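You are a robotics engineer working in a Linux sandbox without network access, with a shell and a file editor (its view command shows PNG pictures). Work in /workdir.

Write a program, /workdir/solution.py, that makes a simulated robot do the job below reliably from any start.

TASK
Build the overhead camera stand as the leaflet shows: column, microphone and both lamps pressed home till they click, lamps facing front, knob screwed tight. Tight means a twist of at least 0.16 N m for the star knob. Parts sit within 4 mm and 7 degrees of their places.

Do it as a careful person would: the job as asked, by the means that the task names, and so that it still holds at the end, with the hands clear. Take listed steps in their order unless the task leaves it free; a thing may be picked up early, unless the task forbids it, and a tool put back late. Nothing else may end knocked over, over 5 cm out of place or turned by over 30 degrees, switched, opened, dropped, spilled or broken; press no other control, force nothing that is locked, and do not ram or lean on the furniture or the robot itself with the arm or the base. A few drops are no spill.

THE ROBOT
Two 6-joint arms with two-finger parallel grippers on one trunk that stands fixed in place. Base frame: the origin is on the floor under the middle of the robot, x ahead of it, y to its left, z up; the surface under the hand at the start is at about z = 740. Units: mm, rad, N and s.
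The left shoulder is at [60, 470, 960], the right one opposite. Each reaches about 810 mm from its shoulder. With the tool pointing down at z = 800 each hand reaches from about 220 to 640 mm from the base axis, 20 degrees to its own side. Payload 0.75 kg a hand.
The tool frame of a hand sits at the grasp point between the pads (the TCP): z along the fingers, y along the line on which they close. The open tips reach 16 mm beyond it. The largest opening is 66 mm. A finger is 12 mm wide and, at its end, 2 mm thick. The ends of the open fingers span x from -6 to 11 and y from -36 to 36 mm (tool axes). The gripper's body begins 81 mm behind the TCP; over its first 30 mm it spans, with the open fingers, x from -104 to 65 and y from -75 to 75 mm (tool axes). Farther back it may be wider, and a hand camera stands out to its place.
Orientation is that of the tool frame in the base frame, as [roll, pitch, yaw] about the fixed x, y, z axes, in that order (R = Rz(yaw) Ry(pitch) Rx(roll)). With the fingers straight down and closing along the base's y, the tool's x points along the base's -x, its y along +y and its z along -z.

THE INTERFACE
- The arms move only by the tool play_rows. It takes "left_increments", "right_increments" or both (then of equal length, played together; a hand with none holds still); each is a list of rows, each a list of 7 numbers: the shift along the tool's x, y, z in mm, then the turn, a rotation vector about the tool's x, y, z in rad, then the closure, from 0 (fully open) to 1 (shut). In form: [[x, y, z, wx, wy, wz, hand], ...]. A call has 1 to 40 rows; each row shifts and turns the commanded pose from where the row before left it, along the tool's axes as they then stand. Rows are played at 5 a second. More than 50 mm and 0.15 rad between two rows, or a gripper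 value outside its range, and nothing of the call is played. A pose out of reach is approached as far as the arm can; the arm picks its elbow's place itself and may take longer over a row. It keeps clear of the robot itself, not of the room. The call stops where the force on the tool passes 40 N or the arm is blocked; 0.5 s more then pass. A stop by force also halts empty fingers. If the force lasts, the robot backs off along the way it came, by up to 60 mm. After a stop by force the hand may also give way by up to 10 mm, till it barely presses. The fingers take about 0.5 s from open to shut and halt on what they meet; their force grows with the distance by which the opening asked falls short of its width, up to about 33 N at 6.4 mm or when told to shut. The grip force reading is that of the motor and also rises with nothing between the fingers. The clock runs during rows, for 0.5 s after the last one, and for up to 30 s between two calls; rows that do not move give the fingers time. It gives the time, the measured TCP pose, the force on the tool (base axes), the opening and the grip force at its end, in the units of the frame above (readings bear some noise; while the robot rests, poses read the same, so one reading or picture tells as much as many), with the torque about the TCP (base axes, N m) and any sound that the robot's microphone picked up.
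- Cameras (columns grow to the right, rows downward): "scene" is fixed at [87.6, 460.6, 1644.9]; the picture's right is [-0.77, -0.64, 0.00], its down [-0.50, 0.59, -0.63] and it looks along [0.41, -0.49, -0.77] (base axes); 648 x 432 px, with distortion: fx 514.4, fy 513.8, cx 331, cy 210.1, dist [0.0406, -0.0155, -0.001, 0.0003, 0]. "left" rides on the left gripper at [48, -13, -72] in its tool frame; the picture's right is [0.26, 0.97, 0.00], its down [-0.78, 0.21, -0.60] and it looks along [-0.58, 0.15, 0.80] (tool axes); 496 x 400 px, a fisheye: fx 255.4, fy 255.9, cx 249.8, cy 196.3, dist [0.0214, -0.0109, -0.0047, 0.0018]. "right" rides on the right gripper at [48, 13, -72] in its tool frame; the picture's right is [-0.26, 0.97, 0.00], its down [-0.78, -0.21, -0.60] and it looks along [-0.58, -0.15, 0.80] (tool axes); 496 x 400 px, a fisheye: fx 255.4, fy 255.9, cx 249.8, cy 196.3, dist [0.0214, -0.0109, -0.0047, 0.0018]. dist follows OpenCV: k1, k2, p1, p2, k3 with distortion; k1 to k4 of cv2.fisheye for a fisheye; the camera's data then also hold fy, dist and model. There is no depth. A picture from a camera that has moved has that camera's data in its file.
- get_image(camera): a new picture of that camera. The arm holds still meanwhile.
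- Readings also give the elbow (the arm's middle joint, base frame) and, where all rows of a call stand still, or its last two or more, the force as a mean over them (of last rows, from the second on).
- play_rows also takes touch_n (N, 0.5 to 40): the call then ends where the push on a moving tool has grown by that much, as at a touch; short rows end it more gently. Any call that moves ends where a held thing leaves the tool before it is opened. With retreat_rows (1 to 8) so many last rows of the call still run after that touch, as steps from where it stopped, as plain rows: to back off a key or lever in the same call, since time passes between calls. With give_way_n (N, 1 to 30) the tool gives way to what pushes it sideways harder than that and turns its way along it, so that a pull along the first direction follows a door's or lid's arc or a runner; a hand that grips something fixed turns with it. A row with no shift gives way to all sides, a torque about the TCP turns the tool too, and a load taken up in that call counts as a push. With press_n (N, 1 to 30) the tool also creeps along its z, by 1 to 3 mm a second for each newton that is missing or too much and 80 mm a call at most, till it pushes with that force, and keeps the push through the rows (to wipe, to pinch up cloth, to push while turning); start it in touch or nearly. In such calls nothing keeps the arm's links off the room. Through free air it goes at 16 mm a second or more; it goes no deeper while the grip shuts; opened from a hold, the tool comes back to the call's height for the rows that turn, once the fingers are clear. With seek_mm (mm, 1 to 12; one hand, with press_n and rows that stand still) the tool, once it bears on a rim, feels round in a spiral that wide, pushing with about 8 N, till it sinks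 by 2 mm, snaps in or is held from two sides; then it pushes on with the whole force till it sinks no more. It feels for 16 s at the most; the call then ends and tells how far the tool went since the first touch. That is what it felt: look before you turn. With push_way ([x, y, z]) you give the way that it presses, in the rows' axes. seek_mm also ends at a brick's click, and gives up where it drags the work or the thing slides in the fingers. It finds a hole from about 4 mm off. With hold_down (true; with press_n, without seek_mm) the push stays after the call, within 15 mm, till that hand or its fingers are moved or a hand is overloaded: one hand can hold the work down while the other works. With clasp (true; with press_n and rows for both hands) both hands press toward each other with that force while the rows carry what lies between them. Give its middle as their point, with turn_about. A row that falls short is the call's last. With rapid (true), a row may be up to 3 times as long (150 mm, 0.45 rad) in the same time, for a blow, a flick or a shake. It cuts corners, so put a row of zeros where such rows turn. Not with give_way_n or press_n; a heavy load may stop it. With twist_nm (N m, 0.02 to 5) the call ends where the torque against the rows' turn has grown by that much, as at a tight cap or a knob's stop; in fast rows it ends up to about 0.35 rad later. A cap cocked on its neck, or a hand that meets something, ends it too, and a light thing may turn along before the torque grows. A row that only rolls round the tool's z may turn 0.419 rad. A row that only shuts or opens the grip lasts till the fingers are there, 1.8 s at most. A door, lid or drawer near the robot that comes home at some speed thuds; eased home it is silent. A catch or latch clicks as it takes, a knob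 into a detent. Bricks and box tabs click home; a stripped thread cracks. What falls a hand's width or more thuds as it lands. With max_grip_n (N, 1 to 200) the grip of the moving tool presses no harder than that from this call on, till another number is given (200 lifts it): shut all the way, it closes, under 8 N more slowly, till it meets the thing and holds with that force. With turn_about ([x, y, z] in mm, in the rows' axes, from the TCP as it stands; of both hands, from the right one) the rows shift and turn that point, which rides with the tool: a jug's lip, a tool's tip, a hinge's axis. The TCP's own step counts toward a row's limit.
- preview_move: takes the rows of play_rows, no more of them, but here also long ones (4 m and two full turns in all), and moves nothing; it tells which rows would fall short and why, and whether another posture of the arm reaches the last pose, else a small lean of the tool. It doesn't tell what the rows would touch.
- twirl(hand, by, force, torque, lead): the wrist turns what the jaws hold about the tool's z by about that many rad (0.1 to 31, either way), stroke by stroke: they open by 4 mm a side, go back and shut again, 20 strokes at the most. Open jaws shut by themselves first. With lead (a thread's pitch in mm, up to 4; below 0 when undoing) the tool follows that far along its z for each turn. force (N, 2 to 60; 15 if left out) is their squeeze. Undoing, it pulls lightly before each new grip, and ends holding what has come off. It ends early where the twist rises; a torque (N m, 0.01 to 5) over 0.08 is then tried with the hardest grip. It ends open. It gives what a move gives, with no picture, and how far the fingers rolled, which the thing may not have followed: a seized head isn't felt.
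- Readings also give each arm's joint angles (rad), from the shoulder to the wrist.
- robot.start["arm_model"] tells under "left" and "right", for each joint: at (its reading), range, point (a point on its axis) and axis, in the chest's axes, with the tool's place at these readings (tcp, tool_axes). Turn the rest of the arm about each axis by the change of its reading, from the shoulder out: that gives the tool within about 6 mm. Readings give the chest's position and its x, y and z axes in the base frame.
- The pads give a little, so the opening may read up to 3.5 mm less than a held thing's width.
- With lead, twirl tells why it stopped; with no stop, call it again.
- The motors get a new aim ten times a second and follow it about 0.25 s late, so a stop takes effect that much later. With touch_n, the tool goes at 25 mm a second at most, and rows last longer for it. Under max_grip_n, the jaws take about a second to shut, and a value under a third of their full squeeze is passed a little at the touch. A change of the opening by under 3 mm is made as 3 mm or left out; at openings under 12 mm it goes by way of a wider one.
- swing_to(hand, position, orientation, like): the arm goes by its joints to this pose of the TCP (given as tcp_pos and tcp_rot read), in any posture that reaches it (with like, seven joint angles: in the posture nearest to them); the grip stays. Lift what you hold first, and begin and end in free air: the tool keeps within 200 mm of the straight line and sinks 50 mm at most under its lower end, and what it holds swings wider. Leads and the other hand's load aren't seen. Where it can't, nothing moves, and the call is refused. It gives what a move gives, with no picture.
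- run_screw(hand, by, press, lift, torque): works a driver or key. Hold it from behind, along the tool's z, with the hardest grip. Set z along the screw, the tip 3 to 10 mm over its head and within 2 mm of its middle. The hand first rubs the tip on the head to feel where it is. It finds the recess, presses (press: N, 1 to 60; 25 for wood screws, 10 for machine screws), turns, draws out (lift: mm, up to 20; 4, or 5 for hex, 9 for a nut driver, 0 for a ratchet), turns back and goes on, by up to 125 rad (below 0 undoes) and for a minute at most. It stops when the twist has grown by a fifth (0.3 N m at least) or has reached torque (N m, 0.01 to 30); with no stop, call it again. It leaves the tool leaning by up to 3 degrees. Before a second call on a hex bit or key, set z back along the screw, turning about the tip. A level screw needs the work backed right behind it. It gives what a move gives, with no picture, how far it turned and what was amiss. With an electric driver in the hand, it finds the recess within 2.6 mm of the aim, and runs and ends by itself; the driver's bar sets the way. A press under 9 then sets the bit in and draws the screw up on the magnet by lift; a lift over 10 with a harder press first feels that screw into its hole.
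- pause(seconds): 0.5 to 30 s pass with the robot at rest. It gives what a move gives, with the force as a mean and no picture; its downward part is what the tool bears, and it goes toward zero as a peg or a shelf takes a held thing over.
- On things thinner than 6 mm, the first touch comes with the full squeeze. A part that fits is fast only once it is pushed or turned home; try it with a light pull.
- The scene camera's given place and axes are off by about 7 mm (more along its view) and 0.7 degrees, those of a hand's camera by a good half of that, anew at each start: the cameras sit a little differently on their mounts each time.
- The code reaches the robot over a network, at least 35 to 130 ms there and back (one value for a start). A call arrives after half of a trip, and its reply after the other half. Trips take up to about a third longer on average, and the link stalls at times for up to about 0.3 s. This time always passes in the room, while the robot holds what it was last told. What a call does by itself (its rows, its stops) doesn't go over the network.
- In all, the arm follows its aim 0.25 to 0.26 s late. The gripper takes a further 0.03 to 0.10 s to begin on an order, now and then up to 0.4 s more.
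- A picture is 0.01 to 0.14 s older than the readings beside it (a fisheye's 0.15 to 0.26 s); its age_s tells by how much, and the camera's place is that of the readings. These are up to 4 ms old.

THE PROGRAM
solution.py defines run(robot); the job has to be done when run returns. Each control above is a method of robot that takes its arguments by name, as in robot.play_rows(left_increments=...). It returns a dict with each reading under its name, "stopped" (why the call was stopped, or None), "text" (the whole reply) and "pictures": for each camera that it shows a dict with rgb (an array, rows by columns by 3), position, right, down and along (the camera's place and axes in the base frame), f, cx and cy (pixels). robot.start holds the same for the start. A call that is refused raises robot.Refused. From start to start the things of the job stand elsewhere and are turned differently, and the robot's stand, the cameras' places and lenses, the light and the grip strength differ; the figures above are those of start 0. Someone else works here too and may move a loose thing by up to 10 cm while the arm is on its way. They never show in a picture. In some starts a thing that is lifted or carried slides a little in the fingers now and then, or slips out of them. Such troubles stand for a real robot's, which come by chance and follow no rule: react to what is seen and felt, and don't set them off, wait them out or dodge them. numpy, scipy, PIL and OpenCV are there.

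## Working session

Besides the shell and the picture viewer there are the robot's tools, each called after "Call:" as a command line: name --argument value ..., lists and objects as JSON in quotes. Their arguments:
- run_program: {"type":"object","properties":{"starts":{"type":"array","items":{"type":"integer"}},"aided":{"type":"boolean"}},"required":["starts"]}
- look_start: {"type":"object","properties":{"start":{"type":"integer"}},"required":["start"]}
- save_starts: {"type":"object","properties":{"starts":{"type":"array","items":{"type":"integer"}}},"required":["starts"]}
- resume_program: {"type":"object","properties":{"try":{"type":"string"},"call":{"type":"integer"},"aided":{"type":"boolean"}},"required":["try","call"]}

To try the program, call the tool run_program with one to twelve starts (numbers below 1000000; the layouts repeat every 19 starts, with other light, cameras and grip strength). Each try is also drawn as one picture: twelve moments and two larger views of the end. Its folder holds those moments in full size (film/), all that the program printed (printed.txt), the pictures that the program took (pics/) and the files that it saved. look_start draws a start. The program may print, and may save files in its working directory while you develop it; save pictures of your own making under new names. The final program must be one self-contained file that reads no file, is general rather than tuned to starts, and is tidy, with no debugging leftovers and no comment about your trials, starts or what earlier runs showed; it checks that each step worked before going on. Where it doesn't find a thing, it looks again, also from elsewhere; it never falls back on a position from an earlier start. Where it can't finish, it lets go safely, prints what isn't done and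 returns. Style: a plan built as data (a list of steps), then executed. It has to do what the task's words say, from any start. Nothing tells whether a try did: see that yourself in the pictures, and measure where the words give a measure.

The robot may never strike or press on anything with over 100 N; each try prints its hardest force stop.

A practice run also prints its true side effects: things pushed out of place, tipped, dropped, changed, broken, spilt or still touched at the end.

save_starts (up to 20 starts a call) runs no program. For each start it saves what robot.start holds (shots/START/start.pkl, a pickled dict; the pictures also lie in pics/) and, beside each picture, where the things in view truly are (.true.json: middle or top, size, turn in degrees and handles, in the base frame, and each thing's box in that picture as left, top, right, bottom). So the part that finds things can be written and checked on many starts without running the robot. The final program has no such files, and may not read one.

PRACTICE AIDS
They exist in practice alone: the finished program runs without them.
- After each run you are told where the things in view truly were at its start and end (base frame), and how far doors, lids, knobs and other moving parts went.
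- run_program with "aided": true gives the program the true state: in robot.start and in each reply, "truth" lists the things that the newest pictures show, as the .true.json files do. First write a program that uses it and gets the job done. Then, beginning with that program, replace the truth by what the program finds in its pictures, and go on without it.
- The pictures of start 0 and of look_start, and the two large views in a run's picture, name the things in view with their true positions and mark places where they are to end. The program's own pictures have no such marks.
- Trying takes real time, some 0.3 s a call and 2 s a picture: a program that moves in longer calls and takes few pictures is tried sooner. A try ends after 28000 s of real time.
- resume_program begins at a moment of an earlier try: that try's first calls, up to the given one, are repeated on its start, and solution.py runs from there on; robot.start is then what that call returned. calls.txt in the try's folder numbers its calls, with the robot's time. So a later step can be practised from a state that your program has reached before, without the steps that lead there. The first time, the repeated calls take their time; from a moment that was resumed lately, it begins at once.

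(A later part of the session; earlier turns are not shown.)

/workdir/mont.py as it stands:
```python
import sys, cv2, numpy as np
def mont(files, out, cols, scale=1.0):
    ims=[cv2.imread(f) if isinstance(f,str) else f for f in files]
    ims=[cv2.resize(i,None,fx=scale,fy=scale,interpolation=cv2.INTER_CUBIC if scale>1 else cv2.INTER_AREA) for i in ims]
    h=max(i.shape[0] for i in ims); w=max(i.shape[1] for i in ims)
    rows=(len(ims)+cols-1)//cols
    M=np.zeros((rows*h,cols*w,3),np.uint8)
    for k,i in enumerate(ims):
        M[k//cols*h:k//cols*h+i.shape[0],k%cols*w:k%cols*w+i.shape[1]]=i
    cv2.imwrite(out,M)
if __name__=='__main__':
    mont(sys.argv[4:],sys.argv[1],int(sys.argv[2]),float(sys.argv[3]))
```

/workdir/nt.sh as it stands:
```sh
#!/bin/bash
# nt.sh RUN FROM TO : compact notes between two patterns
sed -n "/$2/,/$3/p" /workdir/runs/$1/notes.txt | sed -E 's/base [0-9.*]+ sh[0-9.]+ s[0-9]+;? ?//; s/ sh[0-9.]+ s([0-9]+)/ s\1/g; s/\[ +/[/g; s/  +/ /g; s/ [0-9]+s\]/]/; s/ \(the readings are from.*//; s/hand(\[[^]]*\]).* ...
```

Call:
run_program --starts '[0,1,2,3,4,5,6,7,8,9,111,113]' --aided true

```text
start 0: the program ran to its end; ended at 1061 s after 295 calls; force stops 0; side effects: none; picture: runs/039_start0/film.png
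truly, at the start (base frame, mm): camera stand base middle [531.0, -23.0, 766.0], turned -69.0 degrees; battery pack middle [289.0, -289.0, 777.0], turned 160.0 degrees; short spacer middle [587.0, 181.0, 769.0], turned -86.0 degrees; lamp bar middle [502.0, 245.0, 779.0], turned -86.0 degrees; long spacer middle [582.0, 250.0, 778.0], turned -86.0 degrees; camera boom middle [471.0, -190.0, 781.0], turned -90.0 degrees; counterweight middle [569.0, -343.0, 770.0], turned 90.0 degrees; small camera middle [390.0, -330.0, 766.0], turned -90.0 degrees; square column middle [577.0, 320.0, 824.0], turned -86.0 degrees; little lamp middle [419.0, 284.0, 776.0], turned -86.0 degrees; little lamp middle [426.0, 194.0, 776.0], turned -86.0 degrees; star knob middle [460.0, -270.0, 771.0], turned -90.0 degrees; microphone middle [470.0, -345.0, 781.0], turned -90.0 degrees; boom parts board middle [465.0, -270.0, 753.0], turned -90.0 degrees; column parts board middle [497.0, 244.0, 753.0], turned -86.0 degrees; leaflet middle [721.0, -365.0, 873.0], turned -91.0 degrees
truly, at the end (base frame, mm): camera stand base middle [340.0, -38.0, 766.0], turned -91.0 degrees; short spacer middle [587.0, 181.0, 769.0], turned -86.0 degrees; lamp bar middle [502.0, 245.0, 779.0], turned -86.0 degrees; long spacer middle [582.0, 250.0, 778.0], turned -86.0 degrees; camera boom middle [471.0, -190.0, 781.0], turned -90.0 degrees; counterweight middle [569.0, -343.0, 770.0], turned 90.0 degrees; small camera middle [390.0, -330.0, 766.0], turned -90.0 degrees; square column middle [577.0, 320.0, 824.0], turned -86.0 degrees; little lamp middle [419.0, 284.0, 776.0], turned -86.0 degrees; little lamp middle [426.0, 194.0, 776.0], turned -86.0 degrees; star knob middle [460.0, -270.0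, 771.0], turned -90.0 degrees; microphone middle [470.0, -345.0, 781.0], turned -90.0 degrees; boom parts board middle [465.0, -270.0, 753.0], turned -90.0 degrees; column parts board middle [497.0, 244.0, 753.0], turned -86.0 degrees; blue drape middle [665.0, 563.0, 758.0], its own corners [[631.0, 576.0, 741.0], [566.0, 503.0, 759.0], [724.0, 551.0, 741.0], [685.0, 647.0, 741.0]], 28% lying open
Trouble: battery the battery slipped out (mid)
Trouble: battery the battery is not to be found
Trouble: battery the battery is not to be found
Trouble: battery the battery is not to be found
Trouble: battery the battery is not to be found
Not done: fit the battery, fit the column, press the column, fit the short spacer, fit the lamp bar, fit the left lamp, press the left lamp, fit the right lamp, press the right lamp, fit the long spacer, fit the boom, fit the knob, tighten the knob, fit the counterweight, fit the microphone, press the microphone, fit the camera

start 1: the program ran to its end; ended at 1740 s after 580 calls; force stops 0; side effects: cs lamp1 on the floor; picture: runs/039_start1/film.png
truly, at the start (base frame, mm): camera stand base middle [544.0, -27.0, 766.0], turned -80.0 degrees; battery pack middle [610.0, -341.0, 781.0], turned -91.0 degrees; short spacer middle [639.0, 212.0, 769.0], turned -84.0 degrees; lamp bar middle [552.0, 274.0, 779.0], turned -84.0 degrees; long spacer middle [632.0, 282.0, 778.0], turned -84.0 degrees; camera boom middle [533.0, -190.0, 781.0], turned -91.0 degrees; counterweight middle [359.0, -348.0, 752.0], turned -3.0 degrees; small camera middle [450.0, -328.0, 766.0], turned -91.0 degrees; square column middle [625.0, 351.0, 824.0], turned -84.0 degrees; little lamp middle [468.0, 310.0, 776.0], turned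 -84.0 degrees; little lamp middle [477.0, 221.0, 776.0], turned -84.0 degrees; star knob middle [521.0, -270.0, 771.0], turned -91.0 degrees; microphone middle [530.0, -345.0, 781.0], turned -91.0 degrees; boom parts board middle [526.0, -270.0, 753.0], turned -91.0 degrees
truly, at the end (base frame, mm): camera stand base middle [392.0, -50.0, 766.0], turned -91.0 degrees; battery pack middle [346.0, -98.0, 795.0], turned -91.0 degrees; short spacer middle [413.0, -51.0, 803.0], turned 180.0 degrees; lamp bar middle [412.0, -50.0, 827.0], turned -90.0 degrees; long spacer middle [632.0, 282.0, 778.0], turned -84.0 degrees; camera boom middle [533.0, -190.0, 781.0], turned -91.0 degrees; counterweight middle [359.0, -348.0, 752.0], turned -3.0 degrees; small camera middle [450.0, -328.0, 766.0], turned -91.0 degrees; square column middle [412.0, -50.0, 838.0], turned 180.0 degrees; little lamp middle [412.0, 28.0, 842.0], turned -90.0 degrees; star knob middle [521.0, -270.0, 771.0], turned -91.0 degrees; microphone middle [529.0, -345.0, 781.0], turned -91.0 degrees; boom parts board middle [526.0, -270.0, 753.0], turned -91.0 degrees; column parts board middle [547.0, 273.0, 753.0], turned -84.0 degrees
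Trouble: right lamp the right lamp slipped out (mid)
Trouble: right lamp the right lamp is not to be found
Trouble: right lamp the right lamp cannot be gripped
Trouble: right lamp the right lamp cannot be gripped
Trouble: right lamp the right lamp cannot be gripped
Not done: fit the right lamp, press the right lamp, fit the long spacer, fit the boom, fit the knob, tighten the knob, fit the counterweight, fit the microphone, press the microphone, fit the camera

start 2: the program ran to its end; ended at 592 s after 242 calls; force stops 0; side effects: none; picture: runs/039_start2/film.png
truly, at the start (base frame, mm): camera stand base middle [441.0, -59.0, 766.0], turned -91.0 degrees; battery pack middle [380.0, -487.0, 777.0], turned 172.0 degrees; short spacer middle [549.0, 130.0, 769.0], turned -80.0 degrees; lamp bar middle [458.0, 185.0, 779.0], turned -80.0 degrees; long spacer middle [537.0, 199.0, 778.0], turned -80.0 degrees; camera boom middle [421.0, -240.0, 781.0], turned -90.0 degrees; counterweight middle [520.0, -481.0, 752.0], turned -69.0 degrees; small camera middle [340.0, -380.0, 766.0], turned -90.0 degrees; square column middle [525.0, 268.0, 824.0], turned -80.0 degrees; little lamp middle [371.0, 216.0, 776.0], turned -80.0 degrees; little lamp middle [387.0, 127.0, 776.0], turned -80.0 degrees; star knob middle [410.0, -320.0, 771.0], turned -90.0 degrees; microphone middle [420.0, -395.0, 781.0], turned -90.0 degrees; column parts board middle [453.0, 185.0, 753.0], turned -80.0 degrees; boom parts board middle [415.0, -320.0, 753.0], turned -90.0 degrees
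truly, at the end (base frame, mm): camera stand base middle [297.0, -67.0, 766.0], turned -90.0 degrees; battery pack middle [252.0, -116.0, 795.0], turned -90.0 degrees; short spacer middle [549.0, 130.0, 769.0], turned -80.0 degrees; lamp bar middle [458.0, 186.0, 779.0], turned -80.0 degrees; long spacer middle [537.0, 199.0, 778.0], turned -80.0 degrees; camera boom middle [421.0, -240.0, 781.0], turned -90.0 degrees; counterweight middle [520.0, -481.0, 752.0], turned -69.0 degrees; small camera middle [340.0, -380.0, 766.0], turned -90.0 degrees; square column middle [318.0, -65.0, 838.0], turned 180.0 degrees; little lamp middle [374.0, 221.0, 776.0], turned -79.0 degrees; little lamp middle [362.0, 130.0, 776.0], turned -110.0 degrees; star knob middle [410.0, -320.0, 771.0], turned -90.0 degrees; microphone middle [420.0, -395.0, 781.0], turned -90.0 degrees; boom parts board middle [415.0, -320.0, 753.0], turned -90.0 degrees; blue drape middle [614.0, 514.0, 758.0], its own corners [[581.0, 527.0, 741.0], [516.0, 453.0, 759.0], [674.0, 502.0, 741.0], [634.0, 597.0, 741.0]], 28% lying open; column parts board middle [453.0, 185.0, 753.0], turned -80.0 degrees
Trouble: column the column slipped out (mid)
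Trouble: column the column is not down in its seat
Trouble: column the column is not down in its seat
Trouble: column the column is not down in its seat
Trouble: column the column is not down in its seat
Not done: fit the column, press the column, fit the short spacer, fit the lamp bar, fit the left lamp, press the left lamp, fit the right lamp, press the right lamp, fit the long spacer, fit the boom, fit the knob, tighten the knob, fit the counterweight, fit the microphone, press the microphone, fit the camera

start 3: the program ran to its end; ended at 1593 s after 599 calls; force stops 0; side effects: none; picture: runs/039_start3/film.png
truly, at the start (base frame, mm): camera stand base middle [503.0, 17.0, 766.0], turned -90.0 degrees; battery pack middle [528.0, -388.0, 777.0], turned 151.0 degrees; short spacer middle [550.0, 210.0, 769.0], turned -90.0 degrees; lamp bar middle [470.0, 280.0, 779.0], turned -90.0 degrees; long spacer middle [623.0, 417.0, 760.0], turned -61.0 degrees; camera boom middle [471.0, -140.0, 781.0], turned -90.0 degrees; counterweight middle [528.0, -293.0, 770.0], turned -63.0 degrees; small camera middle [390.0, -280.0, 766.0], turned -90.0 degrees; square column middle [550.0, 350.0, 824.0], turned -90.0 degrees; little lamp middle [390.0, 325.0, 776.0], turned -90.0 degrees; little lamp middle [390.0, 235.0, 776.0], turned -90.0 degrees; star knob middle [460.0, -220.0, 771.0], turned -90.0 degrees; microphone middle [470.0, -295.0, 781.0], turned -90.0 degrees; boom parts board middle [465.0, -220.0, 753.0], turned -90.0 degrees; column parts board middle [465.0, 280.0, 753.0], turned -90.0 degrees
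truly, at the end (base frame, mm): camera stand base middle [348.0, 29.0, 766.0], turned -92.0 degrees; battery pack middle [302.0, -17.0, 795.0], turned -92.0 degrees; lamp bar middle [367.0, 29.0, 827.0], turned -92.0 degrees; long spacer middle [368.0, 28.0, 860.0], turned 178.0 degrees; camera boom middle [339.0, 30.0, 895.0], turned -92.0 degrees; counterweight middle [428.0, 26.0, 904.0], turned -26.0 degrees; small camera middle [369.0, -72.0, 770.0], turned -91.0 degrees; little lamp middle [370.0, 107.0, 844.0], turned -93.0 degrees; little lamp middle [365.0, -49.0, 844.0], turned -91.0 degrees; star knob middle [368.0, 28.0, 920.0], turned -71.0 degrees; microphone middle [313.0, 31.0, 915.0], turned -43.0 degrees; column parts board middle [465.0, 280.0, 753.0], turned -90.0 degrees; boom parts board middle [465.0, -220.0, 753.0], turned -90.0 degrees; blue drape middle [665.0, 613.0, 758.0], its own corners [[631.0, 626.0, 741.0], [566.0, 553.0, 759.0], [724.0, 601.0, 741.0], [685.0, 697.0, 741.0]], 28% lying open
Trouble: battery the battery slipped out (over)
Trouble: lamp bar the lamp bar slipped out (mid)
Trouble: microphone the microphone slipped out (mid)
Trouble: camera the camera slipped out (mid)
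Trouble: camera the camera cannot be gripped
Trouble: camera the camera cannot be gripped
Trouble: camera the camera cannot be gripped
Trouble: camera the camera cannot be gripped
Not done: fit the camera

start 4: the program ran to its end; ended at 1257 s after 545 calls; force stops 0; side effects: none; picture: runs/039_start4/film.png
truly, at the start (base frame, mm): camera stand base middle [510.0, -80.0, 766.0], turned -83.0 degrees; battery pack middle [550.0, -390.0, 781.0], turned -90.0 degrees; short spacer middle [568.0, 126.0, 769.0], turned -83.0 degrees; lamp bar middle [481.0, 186.0, 779.0], turned -83.0 degrees; long spacer middle [560.0, 196.0, 778.0], turned -83.0 degrees; camera boom middle [471.0, -240.0, 781.0], turned -90.0 degrees; counterweight middle [514.0, -463.0, 760.0], turned 107.0 degrees; small camera middle [390.0, -380.0, 766.0], turned -90.0 degrees; square column middle [552.0, 265.0, 824.0], turned -83.0 degrees; little lamp middle [396.0, 222.0, 776.0], turned -83.0 degrees; little lamp middle [406.0, 132.0, 776.0], turned -83.0 degrees; star knob middle [460.0, -320.0, 771.0], turned -90.0 degrees; microphone middle [450.0, -364.0, 768.0], turned 173.0 degrees; boom parts board middle [465.0, -320.0, 753.0], turned -90.0 degrees; column parts board middle [476.0, 186.0, 753.0], turned -83.0 degrees; leaflet middle [775.0, -346.0, 873.0], turned -71.0 degrees
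truly, at the end (base frame, mm): camera stand base middle [349.0, -63.0, 766.0], turned -89.0 degrees; battery pack middle [305.0, -111.0, 795.0], turned -89.0 degrees; short spacer middle [368.0, -63.0, 803.0], turned -89.0 degrees; lamp bar middle [368.0, -63.0, 827.0], turned -89.0 degrees; long spacer middle [369.0, -64.0, 860.0], turned -89.0 degrees; camera boom middle [340.0, -64.0, 895.0], turned -89.0 degrees; counterweight middle [429.0, -63.0, 904.0], turned 88.0 degrees; small camera middle [257.0, -64.0, 893.0], turned -89.0 degrees; square column middle [369.0, -63.0, 838.0], turned -179.0 degrees; little lamp middle [367.0, 15.0, 844.0], turned -88.0 degrees; little lamp middle [369.0, -141.0, 844.0], turned -90.0 degrees; star knob middle [369.0, -63.0, 920.0], turned -56.0 degrees; microphone middle [314.0, -64.0, 914.0], turned 171.0 degrees; boom parts board middle [464.0, -320.0, 753.0], turned -90.0 degrees; column parts board middle [476.0, 186.0, 753.0], turned -83.0 degrees
Trouble: lamp bar the lamp bar slipped out (lift)
Trouble: boom the boom slipped out (lift)
Trouble: counterweight the counterweight slipped out (mid)
All is done.

start 5: the program ran to its end; ended at 1269 s after 550 calls; force stops 0; side effects: none; picture: runs/039_start5/film.png
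truly, at the start (base frame, mm): camera stand base middle [479.0, -48.0, 766.0], turned -92.0 degrees; battery pack middle [513.0, -431.0, 777.0], turned 66.0 degrees; short spacer middle [548.0, 164.0, 769.0], turned -91.0 degrees; lamp bar middle [469.0, 235.0, 779.0], turned -91.0 degrees; long spacer middle [549.0, 234.0, 778.0], turned -91.0 degrees; camera boom middle [421.0, -190.0, 781.0], turned -90.0 degrees; counterweight middle [507.0, -317.0, 770.0], turned -178.0 degrees; small camera middle [340.0, -330.0, 766.0], turned -90.0 degrees; square column middle [549.0, 304.0, 824.0], turned -91.0 degrees; little lamp middle [389.0, 281.0, 776.0], turned -91.0 degrees; little lamp middle [388.0, 191.0, 776.0], turned -91.0 degrees; star knob middle [410.0, -270.0, 771.0], turned -90.0 degrees; microphone middle [436.0, -331.0, 768.0], turned -73.0 degrees; boom parts board middle [415.0, -270.0, 753.0], turned -90.0 degrees; column parts board middle [464.0, 235.0, 753.0], turned -91.0 degrees; leaflet middle [735.0, -282.0, 873.0], turned -82.0 degrees
truly, at the end (base frame, mm): camera stand base middle [338.0, -35.0, 766.0], turned -89.0 degrees; battery pack middle [294.0, -84.0, 795.0], turned 91.0 degrees; short spacer middle [358.0, -34.0, 803.0], turned -179.0 degrees; lamp bar middle [358.0, -35.0, 827.0], turned -91.0 degrees; long spacer middle [358.0, -35.0, 860.0], turned -179.0 degrees; camera boom middle [329.0, -36.0, 895.0], turned -88.0 degrees; counterweight middle [418.0, -33.0, 904.0], turned -53.0 degrees; small camera middle [247.0, -39.0, 893.0], turned -88.0 degrees; little lamp middle [359.0, 43.0, 844.0], turned -93.0 degrees; little lamp middle [357.0, -113.0, 844.0], turned -90.0 degrees; star knob middle [358.0, -35.0,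 920.0], turned -67.0 degrees; microphone middle [303.0, -37.0, 915.0], turned 160.0 degrees; boom parts board middle [415.0, -271.0, 753.0], turned -90.0 degrees; column parts board middle [464.0, 236.0, 753.0], turned -91.0 degrees
Trouble: battery the battery slipped out (lift)
Trouble: knob the knob slipped out (mid)
Trouble: counterweight the counterweight slipped out (over)
All is done.

start 6: the program ran to its end; ended at 1375 s after 458 calls; force stops 0; side effects: none; picture: runs/039_start6/film.png
truly, at the start (base frame, mm): camera stand base middle [523.0, -67.0, 766.0], turned -95.0 degrees; battery pack middle [481.0, -488.0, 777.0], turned -2.0 degrees; short spacer middle [562.0, 121.0, 769.0], turned -102.0 degrees; lamp bar middle [498.0, 206.0, 779.0], turned -102.0 degrees; long spacer middle [577.0, 190.0, 778.0], turned -102.0 degrees; camera boom middle [471.0, -240.0, 781.0], turned -90.0 degrees; counterweight middle [564.0, -473.0, 752.0], turned 131.0 degrees; small camera middle [390.0, -380.0, 766.0], turned -90.0 degrees; square column middle [591.0, 258.0, 824.0], turned -102.0 degrees; little lamp middle [429.0, 266.0, 776.0], turned -102.0 degrees; little lamp middle [411.0, 178.0, 776.0], turned -102.0 degrees; star knob middle [460.0, -320.0, 771.0], turned -90.0 degrees; microphone middle [483.0, -387.0, 768.0], turned 115.0 degrees; column parts board middle [493.0, 207.0, 753.0], turned -102.0 degrees; boom parts board middle [465.0, -320.0, 753.0], turned -90.0 degrees
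truly, at the end (base frame, mm): camera stand base middle [353.0, -34.0, 766.0], turned -86.0 degrees; battery pack middle [311.0, -85.0, 795.0], turned 95.0 degrees; short spacer middle [373.0, -32.0, 803.0], turned -176.0 degrees; lamp bar middle [373.0, -33.0, 827.0], turned -87.0 degrees; long spacer middle [332.0, 599.0, 755.0], turned 50.0 degrees; camera boom middle [471.0, -240.0, 781.0], turned -90.0 degrees; counterweight middle [564.0, -473.0, 752.0], turned 131.0 degrees; small camera middle [390.0, -380.0, 766.0], turned -90.0 degrees; square column middle [373.0, -33.0, 838.0], turned -176.0 degrees; little lamp middle [369.0, 45.0, 844.0], turned -88.0 degrees; little lamp middle [377.0, -111.0, 844.0], turned -88.0 degrees; star knob middle [460.0, -320.0, 771.0], turned -90.0 degrees; microphone middle [483.0, -387.0, 768.0], turned 115.0 degrees; boom parts board middle [465.0, -320.0, 753.0], turned -90.0 degrees; blue drape middle [664.0, 514.0, 758.0], its own corners [[631.0, 527.0, 741.0], [566.0, 453.0, 759.0], [724.0, 502.0, 741.0], [684.0, 597.0, 741.0]], 28% lying open; column parts board middle [493.0, 207.0, 753.0], turned -102.0 degrees
Trouble: short spacer the short spacer slipped out (lift)
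Trouble: left lamp the left lamp slipped out (lift)
Trouble: long spacer the long spacer slipped out (mid)
Trouble: long spacer the long spacer slipped out
Trouble: long spacer the long spacer cannot be gripped
Trouble: long spacer the long spacer cannot be gripped
Trouble: long spacer the long spacer cannot be gripped
Not done: fit the long spacer, fit the boom, fit the knob, tighten the knob, fit the counterweight, fit the microphone, press the microphone, fit the camera

start 7: the program ran to its end; ended at 1362 s after 575 calls; force stops 0; side effects: none; picture: runs/039_start7/film.png
truly, at the start (base frame, mm): camera stand base middle [470.0, -139.0, 766.0], turned -83.0 degrees; battery pack middle [500.0, -440.0, 781.0], turned -90.0 degrees; short spacer middle [536.0, 65.0, 769.0], turned -93.0 degrees; lamp bar middle [460.0, 139.0, 779.0], turned -93.0 degrees; long spacer middle [540.0, 135.0, 778.0], turned -93.0 degrees; camera boom middle [421.0, -290.0, 781.0], turned -90.0 degrees; counterweight middle [484.0, -528.0, 757.0], turned 159.0 degrees; small camera middle [340.0, -430.0, 766.0], turned -90.0 degrees; square column middle [543.0, 205.0, 824.0], turned -93.0 degrees; little lamp middle [382.0, 187.0, 776.0], turned -93.0 degrees; little lamp middle [378.0, 97.0, 776.0], turned -93.0 degrees; star knob middle [410.0, -370.0, 771.0], turned -90.0 degrees; microphone middle [419.0, -417.0, 768.0], turned -27.0 degrees; column parts board middle [455.0, 139.0, 753.0], turned -93.0 degrees; boom parts board middle [415.0, -370.0, 753.0], turned -90.0 degrees; leaflet middle [736.0, -398.0, 873.0], turned -70.0 degrees
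truly, at the end (base frame, mm): camera stand base middle [295.0, -88.0, 766.0], turned -89.0 degrees; battery pack middle [252.0, -137.0, 795.0], turned -89.0 degrees; short spacer middle [315.0, -87.0, 803.0], turned -179.0 degrees; lamp bar middle [315.0, -87.0, 827.0], turned -89.0 degrees; long spacer middle [315.0, -87.0, 860.0], turned -179.0 degrees; camera boom middle [285.0, -88.0, 895.0], turned -89.0 degrees; counterweight middle [374.0, -87.0, 904.0], turned 7.0 degrees; small camera middle [203.0, -89.0, 893.0], turned -89.0 degrees; little lamp middle [313.0, -9.0, 844.0], turned -89.0 degrees; little lamp middle [316.0, -165.0, 844.0], turned -89.0 degrees; star knob middle [315.0, -87.0, 920.0], turned -71.0 degrees; microphone middle [259.0, -88.0, 914.0], turned 138.0 degrees; boom parts board middle [414.0, -370.0, 753.0], turned -90.0 degrees; blue drape middle [615.0, 463.0, 758.0], its own corners [[581.0, 476.0, 741.0], [516.0, 403.0, 759.0], [674.0, 451.0, 741.0], [635.0, 547.0, 741.0]], 28% lying open
Trouble: left lamp the left lamp slipped out (mid)
Trouble: right lamp the right lamp slipped out (lift)
Trouble: knob the knob slipped out (lift)
Trouble: microphone the microphone slipped out (over)
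All is done.

start 8: the program ran to its end; ended at 1204 s after 556 calls; force stops 0; side effects: none; picture: runs/039_start8/film.png
truly, at the start (base frame, mm): camera stand base middle [476.0, 24.0, 766.0], turned -101.0 degrees; battery pack middle [500.0, -290.0, 781.0], turned -90.0 degrees; short spacer middle [535.0, 440.0, 751.0], turned -1.0 degrees; lamp bar middle [461.0, 277.0, 779.0], turned -87.0 degrees; long spacer middle [541.0, 280.0, 778.0], turned -87.0 degrees; camera boom middle [421.0, -140.0, 781.0], turned -90.0 degrees; counterweight middle [358.0, -371.0, 757.0], turned 180.0 degrees; small camera middle [340.0, -280.0, 766.0], turned -90.0 degrees; square column middle [538.0, 350.0, 824.0], turned -87.0 degrees; little lamp middle [379.0, 318.0, 776.0], turned -87.0 degrees; little lamp middle [383.0, 228.0, 776.0], turned -87.0 degrees; star knob middle [410.0, -220.0, 771.0], turned -90.0 degrees; microphone middle [406.0, -283.0, 768.0], turned -139.0 degrees; boom parts board middle [415.0, -220.0, 753.0], turned -90.0 degrees; column parts board middle [456.0, 276.0, 753.0], turned -87.0 degrees; leaflet middle [744.0, -194.0, 873.0], turned -98.0 degrees
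truly, at the end (base frame, mm): camera stand base middle [350.0, 45.0, 766.0], turned -93.0 degrees; battery pack middle [302.0, -1.0, 795.0], turned -92.0 degrees; lamp bar middle [370.0, 44.0, 827.0], turned -94.0 degrees; long spacer middle [370.0, 44.0, 860.0], turned 175.0 degrees; camera boom middle [341.0, 45.0, 895.0], turned -94.0 degrees; counterweight middle [429.0, 40.0, 904.0], turned -13.0 degrees; small camera middle [259.0, 51.0, 893.0], turned -94.0 degrees; little lamp middle [375.0, 122.0, 844.0], turned -93.0 degrees; little lamp middle [365.0, -34.0, 844.0], turned -92.0 degrees; star knob middle [370.0, 43.0, 920.0], turned -72.0 degrees; microphone middle [315.0, 47.0, 914.0], turned -118.0 degrees; column parts board middle [455.0, 276.0, 753.0], turned -87.0 degrees; boom parts board middle [414.0, -220.0, 753.0], turned -90.0 degrees; blue drape middle [615.0, 613.0, 758.0], its own corners [[581.0, 626.0, 741.0], [516.0, 553.0, 759.0], [674.0, 601.0, 741.0], [635.0, 697.0, 741.0]], 28% lying open
Trouble: battery there is no clear way
Trouble: battery the battery has left its seat
Trouble: short spacer the short spacer slipped out (over)
All is done.

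start 9: the program ran to its end; ended at 1269 s after 563 calls; force stops 0; side effects: none; picture: runs/039_start9/film.png
truly, at the start (base frame, mm): camera stand base middle [443.0, -30.0, 766.0], turned -106.0 degrees; battery pack middle [500.0, -340.0, 781.0], turned -90.0 degrees; short spacer middle [532.0, 185.0, 769.0], turned -81.0 degrees; lamp bar middle [441.0, 241.0, 779.0], turned -81.0 degrees; long spacer middle [520.0, 254.0, 778.0], turned -81.0 degrees; camera boom middle [421.0, -190.0, 781.0], turned -90.0 degrees; counterweight middle [319.0, -412.0, 760.0], turned -55.0 degrees; small camera middle [340.0, -330.0, 766.0], turned -90.0 degrees; square column middle [509.0, 323.0, 824.0], turned -81.0 degrees; little lamp middle [355.0, 272.0, 776.0], turned -81.0 degrees; little lamp middle [370.0, 184.0, 776.0], turned -81.0 degrees; star knob middle [410.0, -270.0, 771.0], turned -90.0 degrees; microphone middle [436.0, -327.0, 768.0], turned -159.0 degrees; boom parts board middle [415.0, -270.0, 753.0], turned -90.0 degrees; column parts board middle [436.0, 240.0, 753.0], turned -81.0 degrees; leaflet middle [690.0, -227.0, 873.0], turned -90.0 degrees
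truly, at the end (base frame, mm): camera stand base middle [349.0, -23.0, 766.0], turned -98.0 degrees; battery pack middle [297.0, -65.0, 795.0], turned -98.0 degrees; lamp bar middle [369.0, -26.0, 827.0], turned -98.0 degrees; long spacer middle [369.0, -26.0, 860.0], turned 172.0 degrees; camera boom middle [340.0, -22.0, 895.0], turned -98.0 degrees; counterweight middle [427.0, -35.0, 904.0], turned 46.0 degrees; small camera middle [257.0, -11.0, 892.0], turned -98.0 degrees; square column middle [368.0, -26.0, 838.0], turned -98.0 degrees; little lamp middle [380.0, 51.0, 844.0], turned -99.0 degrees; little lamp middle [358.0, -103.0, 844.0], turned -97.0 degrees; star knob middle [368.0, -26.0, 920.0], turned -64.0 degrees; microphone middle [314.0, -19.0, 914.0], turned -117.0 degrees; boom parts board middle [415.0, -270.0, 753.0], turned -90.0 degrees; column parts board middle [436.0, 241.0, 753.0], turned -80.0 degrees; blue drape middle [615.0, 563.0, 758.0], its own corners [[581.0, 576.0, 741.0], [516.0, 503.0, 759.0], [674.0, 551.0, 741.0], [635.0, 647.0, 741.0]], 28% lying open
Trouble: short spacer the short spacer slipped out (mid)
Trouble: right lamp the right lamp slipped out (lift)
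Trouble: long spacer the long spacer slipped out (lift)
Trouble: boom the boom slipped out (mid)
All is done.

start 111: the program ran to its end; ended at 1504 s after 584 calls; force stops 0; side effects: none; picture: runs/039_start111/film.png
truly, at the start (base frame, mm): camera stand base middle [493.0, -111.0, 766.0], turned -97.0 degrees; battery pack middle [307.0, -412.0, 777.0], turned -40.0 degrees; short spacer middle [576.0, 102.0, 769.0], turned -91.0 degrees; lamp bar middle [497.0, 173.0, 779.0], turned -91.0 degrees; long spacer middle [577.0, 172.0, 778.0], turned -91.0 degrees; camera boom middle [471.0, -290.0, 781.0], turned -90.0 degrees; counterweight middle [518.0, -377.0, 770.0], turned -122.0 degrees; small camera middle [390.0, -430.0, 766.0], turned -90.0 degrees; square column middle [578.0, 242.0, 824.0], turned -91.0 degrees; little lamp middle [418.0, 219.0, 776.0], turned -91.0 degrees; little lamp middle [417.0, 129.0, 776.0], turned -91.0 degrees; star knob middle [460.0, -370.0, 771.0], turned -90.0 degrees; microphone middle [462.0, -436.0, 768.0], turned 149.0 degrees; column parts board middle [492.0, 173.0, 753.0], turned -91.0 degrees; boom parts board middle [465.0, -370.0, 753.0], turned -90.0 degrees
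truly, at the end (base frame, mm): camera stand base middle [346.0, -69.0, 766.0], turned -86.0 degrees; battery pack middle [303.0, -120.0, 795.0], turned 94.0 degrees; short spacer middle [366.0, -67.0, 803.0], turned -176.0 degrees; lamp bar middle [366.0, -67.0, 827.0], turned -86.0 degrees; long spacer middle [366.0, -68.0, 860.0], turned -176.0 degrees; camera boom middle [336.0, -70.0, 895.0], turned -86.0 degrees; counterweight middle [424.0, -63.0, 904.0], turned -91.0 degrees; small camera middle [254.0, -76.0, 892.0], turned -86.0 degrees; square column middle [366.0, -67.0, 838.0], turned -176.0 degrees; little lamp middle [360.0, 11.0, 844.0], turned -87.0 degrees; little lamp middle [371.0, -145.0, 844.0], turned -87.0 degrees; star knob middle [366.0, -67.0, 920.0], turned -22.0 degrees; microphone middle [310.0, -71.0, 914.0], turned -64.0 degrees; boom parts board middle [465.0, -370.0, 753.0], turned -90.0 degrees; blue drape middle [664.0, 464.0, 758.0], its own corners [[631.0, 477.0, 741.0], [566.0, 403.0, 759.0], [724.0, 452.0, 741.0], [684.0, 547.0, 741.0]], 28% lying open
Trouble: lamp bar the lamp bar cannot be gripped
Trouble: lamp bar the lamp bar cannot be gripped
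Trouble: lamp bar the lamp bar cannot be gripped
Trouble: lamp bar the lamp bar cannot be gripped
All is done.

start 113: the program ran to its end; ended at 1027 s after 496 calls; force stops 0; side effects: none; picture: runs/039_start113/film.png
truly, at the start (base frame, mm): camera stand base middle [524.0, 15.0, 766.0], turned -94.0 degrees; battery pack middle [394.0, -402.0, 751.0], turned -178.0 degrees; short spacer middle [625.0, 398.0, 751.0], turned 123.0 degrees; lamp bar middle [470.0, 280.0, 779.0], turned -90.0 degrees; long spacer middle [550.0, 280.0, 778.0], turned -90.0 degrees; camera boom middle [471.0, -140.0, 781.0], turned -90.0 degrees; counterweight middle [521.0, -308.0, 770.0], turned 122.0 degrees; small camera middle [390.0, -280.0, 766.0], turned -90.0 degrees; square column middle [550.0, 350.0, 824.0], turned -90.0 degrees; little lamp middle [390.0, 325.0, 776.0], turned -90.0 degrees; little lamp middle [390.0, 235.0, 776.0], turned -90.0 degrees; star knob middle [460.0, -220.0, 771.0], turned -90.0 degrees; microphone middle [470.0, -295.0, 781.0], turned -90.0 degrees; column parts board middle [465.0, 280.0, 753.0], turned -90.0 degrees; boom parts board middle [465.0, -220.0, 753.0], turned -90.0 degrees
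truly, at the end (base frame, mm): camera stand base middle [345.0, 39.0, 766.0], turned -90.0 degrees; battery pack middle [299.0, -10.0, 795.0], turned 90.0 degrees; short spacer middle [365.0, 39.0, 803.0], turned 2.0 degrees; lamp bar middle [365.0, 39.0, 827.0], turned -89.0 degrees; long spacer middle [365.0, 39.0, 860.0], turned -179.0 degrees; camera boom middle [336.0, 38.0, 895.0], turned -89.0 degrees; counterweight middle [425.0, 39.0, 904.0], turned 144.0 degrees; small camera middle [253.0, 37.0, 893.0], turned -89.0 degrees; little lamp middle [364.0, 117.0, 844.0], turned -89.0 degrees; little lamp middle [366.0, -39.0, 844.0], turned -89.0 degrees; star knob middle [365.0, 39.0, 920.0], turned -69.0 degrees; microphone middle [310.0, 38.0, 915.0], turned -40.0 degrees; column parts board middle [465.0, 280.0, 753.0], turned -90.0 degrees; boom parts board middle [465.0, -220.0, 753.0], turned -90.0 degrees
All is done.
```

```bash
cd /workdir; ./nt.sh 039_start2 'DROP mid column' 'END' 170 | grep -v "^\[[0-9]*\] *< " | head -75
```

```text
[87] DROP mid column [442.7 71.2 846. ] t2.5 y-134.1
[89] TROUBLE the column slipped out (mid) 
[89] == recover cpu 24
[89] == do_fit column cpu 24
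[89] SEARCH column
[92] look l stand 0.76
[95] look r stand 0.96
[95] choose column 0.61 [337.5 200.6 769. ] t82.4 y-128.9
[98] look l stand 0.73
[101] look r 
[101] choose column 0.56 [338.3 201.1 767.9] t82.3 y-128.6
[101] verify True [338.3 201.1 767.9] t82.3 y-128.6 [399.2 150.3 778.6] TRUE ([392.0, 158.0, 778.0], 97, -170.0)
[104] look l column 0.76*1.00 s1
[107] look l column 0.79*0.98 s1
[109] took column left cost 8.1 w20 c[0 0 125] open36 lean 12/74 read w19.2 [338. 201. 768.] t82.3 y-128.6
[110] do_fit short [0.4 -0.5 2.3] F [0.1 0.1 -3.2]
[111] look l column 0.90*0.83 s1 h[2.9 0.1 8.6]
[114] look l column 0.82*0.71 s1 miss[-1.8 -0.7 43.4] t0.1 y0.4 ERR[-0.6 0.3 10.4] tt180/0 h[2.8 0.2 8.9]; base NONE
[116] look l stand 0.74; column 0.81*0.94 s1 h[3. 0.1 8.5]
[118] look l column 0.81*0.71 s1 miss[0.7 -1.4 45.1] t0.2 y-0.1 ERR[-0. -0.2 11.1] tt180/0 h[3. 0.2 8.7]; base NONE
[120] look l column 0.80*0.72 s0 miss[-0.3 0.6 38.7] t0.3 y0.1 ERR[0.1 0.6 11.8] tt180/0 h[2.9 0.2 8.8]; base NONE
[121] work_in short [0.1 0.4 -3.3] F [0. 2.1 3.6] miss [0.9 0.2 29.3]
[122] stir short [1.1 -1.2 12.9] F [0.9 3.4 -0.1] miss [-1.8 -3.3 16.3]
[123] sink short [-0.4 2.2 -11.7] F [-0.5 1.6 8.4] miss [1.2 -0.6 10.9]
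[124] stir short [0.1 0.4 -0.1] F [-0.4 0.2 6.7] miss [0.8 0.1 11. ]
[125] stir short [-0. -0.1 0.4] F [1. 4.1 7.8] miss [0.3 1.4 10.7]
[127] look l column 0.84*0.60 s1 miss[0.1 1. 11.1] t1.8 y-0.9 ERR[-0.4 -0.5 11. ] tt178/0 h[2.6 0.2 8.7]; base NONE
[128] sink short [0.4 1.5 -11.8] F [-2.2 7.1 8.2] miss [2. 2.9 11. ]
[129] stir short [0.4 -0.1 0. ] F [0.2 2. 8. ] miss [1.1 4.1 11.1]
[130] stir short [0.4 0.4 0.4] F [-0.1 4.7 7.5] miss [0.9 4.8 10.8]
[132] look l column 0.87*0.65 s1 miss[0.2 0.8 12.5] t0.9 y-0.9 ERR[0.4 0.2 12.5] tt179/0 h[1. 0.2 8.4]; base NONE
[133] sink short [-0.2 1.9 -13.4] F [-2.4 9.3 10.4] miss [2.2 3.5 12.6]
[134] stir short [0.4 -0.2 0.3] F [0.6 2.9 9.2] miss [0.8 4.8 12.4]
[135] stir short [-0.7 0.5 0.3] F [0.9 3.1 8.1] miss [0.8 6.6 12.2]
[137] look l column 0.84*0.70 s1 miss[0.5 -0.8 13.2] t1.5 y-0.8 ERR[0.1 -0.3 13.2] tt179/0 h[0.3 0.3 8.6]; base NONE
[141] look l stand 0.84; base NONE
[141] choose column 0.59 at[-0.1 0. 10.4] t0.3 y-0.5
[144] look r stand 0.85; base 0.92*0.97 s1
[144] choose column 0.57 at[-0. -0. 11.2] t0.1 y-0.1
[144] TROUBLE the column is not down in its seat 
[144] == recover cpu 46
[144] == do_fit column cpu 46
[146] look r stand 0.83; column 0.72*0.69 s1 miss[0.2 -0.4 11.4] t0.2 y-0.1 ERR[0.1 -0.3 11.5] tt180/0
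[149] look r stand 0.83; column 0.73*0.67 s0 miss[0.2 -0.5 11.4] t0.2 y-0.0 ERR[0.1 -0.4 11.4] tt180/0
[151] took column right cost 0.1 w20 c[0 0 100] open36 lean 0/0 read w19.2 [314.8 -68.4 769.6] t0.1 y-90.3
[152] look r stand 0.90; column 0.79*0.59 s2 miss[-0.3 -0.4 12.2] t0.5 y-0.7 ERR[0.2 -1.1 12.2] tt180/0 h[3.6 0.3 7.8]
[153] sink short [-0.8 -0.6 -12.7] F [-2.8 -4.1 16.4] miss [-2.6 1.3 11.7]
[154] stir short [0. 0. -0.] F [1.2 1.3 14.9] miss [-2.6 1.4 11.7]
[155] stir short [0.2 0. 0.2] F [0.9 1.4 15.3] miss [-2.6 1.2 11.5]
[157] look r stand 0.91; column 0.69*0.63 s1 miss[-0.5 -0.5 12.8] t0.6 y-0.2 ERR[0.2 -0.7 12.8] tt179/0 h[3.9 0.3 6.9]; base 0.92*0.96 s1
[158] sink short [-1.5 -2.8 -13.1] F [-1.2 -1.4 21.1] miss [-5.3 2.2 12.1]
[159] stir short [0.9 0.1 0.1] F [-0.8 -0.9 11.6] miss [-4.9 1.2 11.9]
[160] stir short [0.6 0.6 0.2] F [-0.7 -1.1 10.6] miss [-4.2 -0. 11.7]
[162] look r stand 0.90; column 0.70*0.71 s1 miss[-0.1 -0.6 12.6] t1.4 y-0.4 ERR[-0.9 -0.4 12.5] tt178/0 h[3.7 0.1 6.1]; base 0.90*0.96 s1
[163] sink short [-0.5 -2.3 -12.6] F [0.2 0.8 9.4] miss [-4.5 1.1 11.6]
[164] stir short [0.5 0.4 -0.1] F [0.2 -0.8 12.3] miss [-3.9 0.3 11.7]
[165] stir short [0.1 -0. 0.2] F [-1.9 -3.3 9.9] miss [-4.2 -0.2 11.4]
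[167] look r stand 0.90; column 0.74*0.73 s1 miss[0.2 -0.7 12.1] t1.3 y-0.2 ERR[-0.5 -1. 12.1] tt178/0 h[3.7 0.2 5.7]; base 0.90*0.97 s1
[172] look r stand 0.76; base 0.86*0.97 s1
[172] choose column 0.56 at[0. -0.2 11. ] t0.0 y0.0
[176] look l stand 0.76; base 0.80*0.99 s2
[176] choose column 0.55 at[0.1 -0.1 11.6] t0.1 y0.0
[176] TROUBLE the column is not down in its seat 
[176] == recover cpu 51
[176] == do_fit column cpu 51
[179] look r stand 0.83; column 0.71*0.74 s1 miss[0. -0.2 11.6] t0.1 y-0.1 ERR[-0.7 -1.1 11.6] tt180/0
[182] look r stand 0.83; column 0.73*0.72 s1 miss[0.2 -0.3 11.6] t0.1 y-0.1 ERR[-0.6 -1.1 11.6] tt180/0
[184] took column right cost 0.1 w20 c[0 0 100] open36 lean 0/0 read w19.2 [314.9 -68.5 769.9] t0.2 y-90.3
[185] look r stand 0.89; column 0.65*0.59 s1 miss[-0.3 0. 12.3] t0.6 y-0.2 ERR[-0.4 -0.3 12.3] tt180/0 h[3.5 0.1 8.8]
[186] sink short [-0.5 -1.3 -13.4] F [-3. -3.6 15.5] miss [-3.7 1.7 12.4]
[187] stir short [0.7 0.1 0.3] F [0.5 -0.1 14. ] miss [-3.4 1.2 12.1]
[188] stir short [0.6 0.1 0.1] F [-0.5 -0.9 10.6] miss [-3.2 0.5 12. ]
[190] look r stand 0.90; column 0.69*0.63 s0 miss[-0.3 -0.3 12.6] t0.7 y0.3 ERR[0. -0.4 12.5] tt179/0 h[3.8 0.3 8. ]; base 0.91*0.96 s1
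[191] sink short [-0.6 -3.1 -12.8] F [-1.7 -2.3 21.5] miss [-5. 1.2 11.8]
[192] stir short [0.5 0.1 0.1] F [0.8 0.7 14.9] miss [-5. 0.4 11.7]
```

```bash
cd /workdir; ./nt.sh 039_start0 'DROP mid battery' 'END' 170 | grep -v "look\|< " | head -24; echo; ./nt.sh 039_start1 'DROP mid right' 'END' 170 | grep -v "look\|< " | head -14
```

```text
[63] DROP mid battery [302.5 -223.5 823.4] t1.1 y-163.0
[65] TROUBLE the battery slipped out (mid) 
[65] == recover cpu 16
[65] == do_fit battery cpu 16
[65] SEARCH battery
[71] choose battery 0.0 
[74] choose battery 0.0 
[76] choose battery 0.0 
[78] choose battery 0.0 
[80] choose battery 0.0 
[82] choose battery 0.0 
[85] choose battery 0.0 
[88] choose battery 0.0 
[90] choose battery 0.0 
[92] choose battery 0.0 
[94] choose battery 0.0 
[97] choose battery 0.0 
[99] choose battery 0.0 
[102] choose battery 0.0 
[105] choose battery 0.0 
[107] choose battery 0.0 
[109] choose battery 0.0 
[112] choose battery 0.0 
[115] choose battery 0.0 

[322] DROP mid right lamp [403.4 -23.9 950.7] t12.0 y-114.4
[324] TROUBLE the right lamp slipped out (mid) 
[324] == recover cpu 106
[324] == do_fit right lamp cpu 106
[324] SEARCH right lamp
[330] choose right lamp 0.0 
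[333] choose right lamp 0.0 
[336] choose right lamp 0.41 [403.2 -115.3 733.7] t0.7 y88.3
[342] choose right lamp 0.36 [417.8 -120.7 754.6] t81.9 y-56.7
[342] verify False [417.8 -120.7 754.6] t81.9 y-56.7 [402.9 -130.7 757.1] TRUE ([412.0, 28.0, 842.0], 2, -90.0)
[342] choose right lamp 0.0 
[344] choose right lamp 0.0 
[346] choose right lamp 0.0 
[349] choose right lamp 0.0 
```

```bash
cd /workdir; for r in $(grep -l "slipped out" runs/0[12]*/notes.txt runs/030*/notes.txt | cut -d/ -f2); do echo "--- $r"; grep -B4 "TROUBLE the .* slipped out" runs/$r/notes.txt | grep -v "^--" | sed -E 's/\[ +/[/g; s/  +/ /g' | cut -c1-150 | grep "took\|TROUBLE\|left the tool" ; grep -A14 "TROUBLE the .* slipped out" runs/$r/notes.txt | grep "choose" | head -2| cut -c1-110; done 2>&1 | head -70
```

```text
--- 016_start34
[491 998s] took camera right cost 1.2 w42 c[0. 0. 23.5] open58 lean 0/0 read w41.2 [393.6 -328.2 758.6] t0.2 y-89.9
[494 1004s] < play_rows heard: thud stopped in row 14 (right hand): the held thing left the tool; the commanded pose is now the measured one
[494 1004s] TROUBLE the camera slipped out 
[500 1019s]   choose camera 0.35 [ 244.8 -193.5  770.9] t90.6 y-73.6
--- 016_start39
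[173 337s] took lamp bar left cost 2.5 w36 c[0 0 7] open52 lean 32/32 read w35.4 [556.9 272.6 765.1] t0.1 y-84.5
[176 341s] < play_rows stopped in row 6 (left hand): the held thing left the tool; the commanded pose is now the measured one
[176 341s] TROUBLE the lamp bar slipped out 
[541 1068s] took camera right cost 1.3 w42 c[0. 0. 23.5] open58 lean 0/0 read w41.2 [451.9 -330.3 758. ] t0.4 y-91.1
[542 1069s] < play_rows stopped in row 7 (right hand): the held thing left the tool; the commanded pose is now the measured one
[542 1069s] TROUBLE the camera slipped out 
[182 354s]   choose lamp bar 0.72 [554.8 273.8 765.1] t0.3 y94.4
[548 1084s]   choose camera 0.74 [ 449.7 -331.   756.7] t1.1 y-89.9
--- 017_start43
[529 1201s] took camera right cost 1.3 w42 c[0. 0. 23.5] open58 lean 0/0 read w41.2 [341.5 -327.8 757.9] t0.6 y-89.8
[532 1206s] < play_rows stopped in row 7 (right hand): the held thing left the tool; the commanded pose is now the measured one
[532 1206s] TROUBLE the camera slipped out 
[538 1220s]   choose camera 0.78 [ 343.3 -327.5  758.1] t1.0 y-91.7
[542 1230s]   choose camera 0.76 [ 342.9 -327.9  756.7] t0.5 y-91.9
--- 017_start47
[436 940s] took right lamp right cost 0.5 w36 c[0 0 22] open52 lean 8/8 read w35.1 [480.6 -80.1 741.5] t0.8 y-43.9
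[439 947s] < play_rows heard: thud stopped in row 16 (right hand): the held thing left the tool; the commanded pose is now the measured one
[439 947s] TROUBLE the right lamp slipped out 
[446 964s]   choose right lamp 0.82 [556.4  10.5 754.9] t90.7 y-51.0
[451 987s]   choose right lamp 0.75 [556.2  10.5 755.2] t90.9 y-51.0
--- 029_start69
[259 485s] took boom right cost 1.3 w31 c[0 0 22] open47 lean 16/16 read w30.2 [447.9 -92.7 766. ] t0.2 y-90.6
[260 486s] < play_rows stopped in row 7 (right hand): the held thing left the tool; the commanded pose is now the measured one
[260 486s] TROUBLE the boom slipped out 
[279 531s] took boom right cost 1.3 w31 c[0 0 22] open47 lean 16/16 read w30.2 [448. -93.8 766.1] t0.1 y-90.0
[282 536s] < play_rows stopped in row 8 (right hand): the held thing left the tool; the commanded pose is now the measured one
[282 536s] TROUBLE the boom slipped out 
[267 504s]   choose boom 0.7 [448.1 -93.8 766. ] t0.3 y-90.0
[272 519s]   choose boom 0.7 [448.2 -93.8 766. ] t0.3 y-90.0
--- 029_start74
[383 744s] took counterweight right cost 1.8 w35.8 c[0 0 16] open51.8 lean 24/25 read w35.4 [498.4 -223.1 757.7] t0.2 y-90.4
[384 746s] < play_rows stopped in row 5 (right hand): the held thing left the tool; the commanded pose is now the measured one
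[384 746s] TROUBLE the counterweight slipped out 
[390 759s]   choose counterweight 0.8 [ 499.8 -223.1  758.2] t0.2 y-88.9
[394 772s]   choose counterweight 0.85 [ 499.7 -222.7  757.9] t0.1 y-90.7
--- 030_start80
[169 324s] took lamp bar left cost 2.1 w36 c[0 0 7] open52 lean 24/24 read w35.3 [475.4 191.5 766. ] t0.2 y-82.9
[172 329s] < play_rows stopped in row 6 (left hand): the held thing left the tool; the commanded pose is now the measured one
[172 329s] TROUBLE the lamp bar slipped out 
[178 342s]   choose lamp bar 0.69 [472.6 191.4 765.6] t0.7 y-83.9
[182 355s]   choose lamp bar 0.67 [472.1 191.7 766.3] t0.4 y-83.8
```

```bash
cd /workdir; ls runs/039_start0/film | tr '\n' ' '; python3 mont.py tmp/a.png 3 0.8 runs/039_start0/v006[89].jpg runs/039_start0/v007[014].jpg $(ls runs/039_start0/film/* | sed -n '2p;3p;12p')
```

```text
00_0s.png 01_45s.png 02_71s.png 03_111s.png 04_160s.png 05_217s.png 06_325s.png 07_425s.png 08_595s.png 09_827s.png 10_924s.png 11_1061s.png 
```

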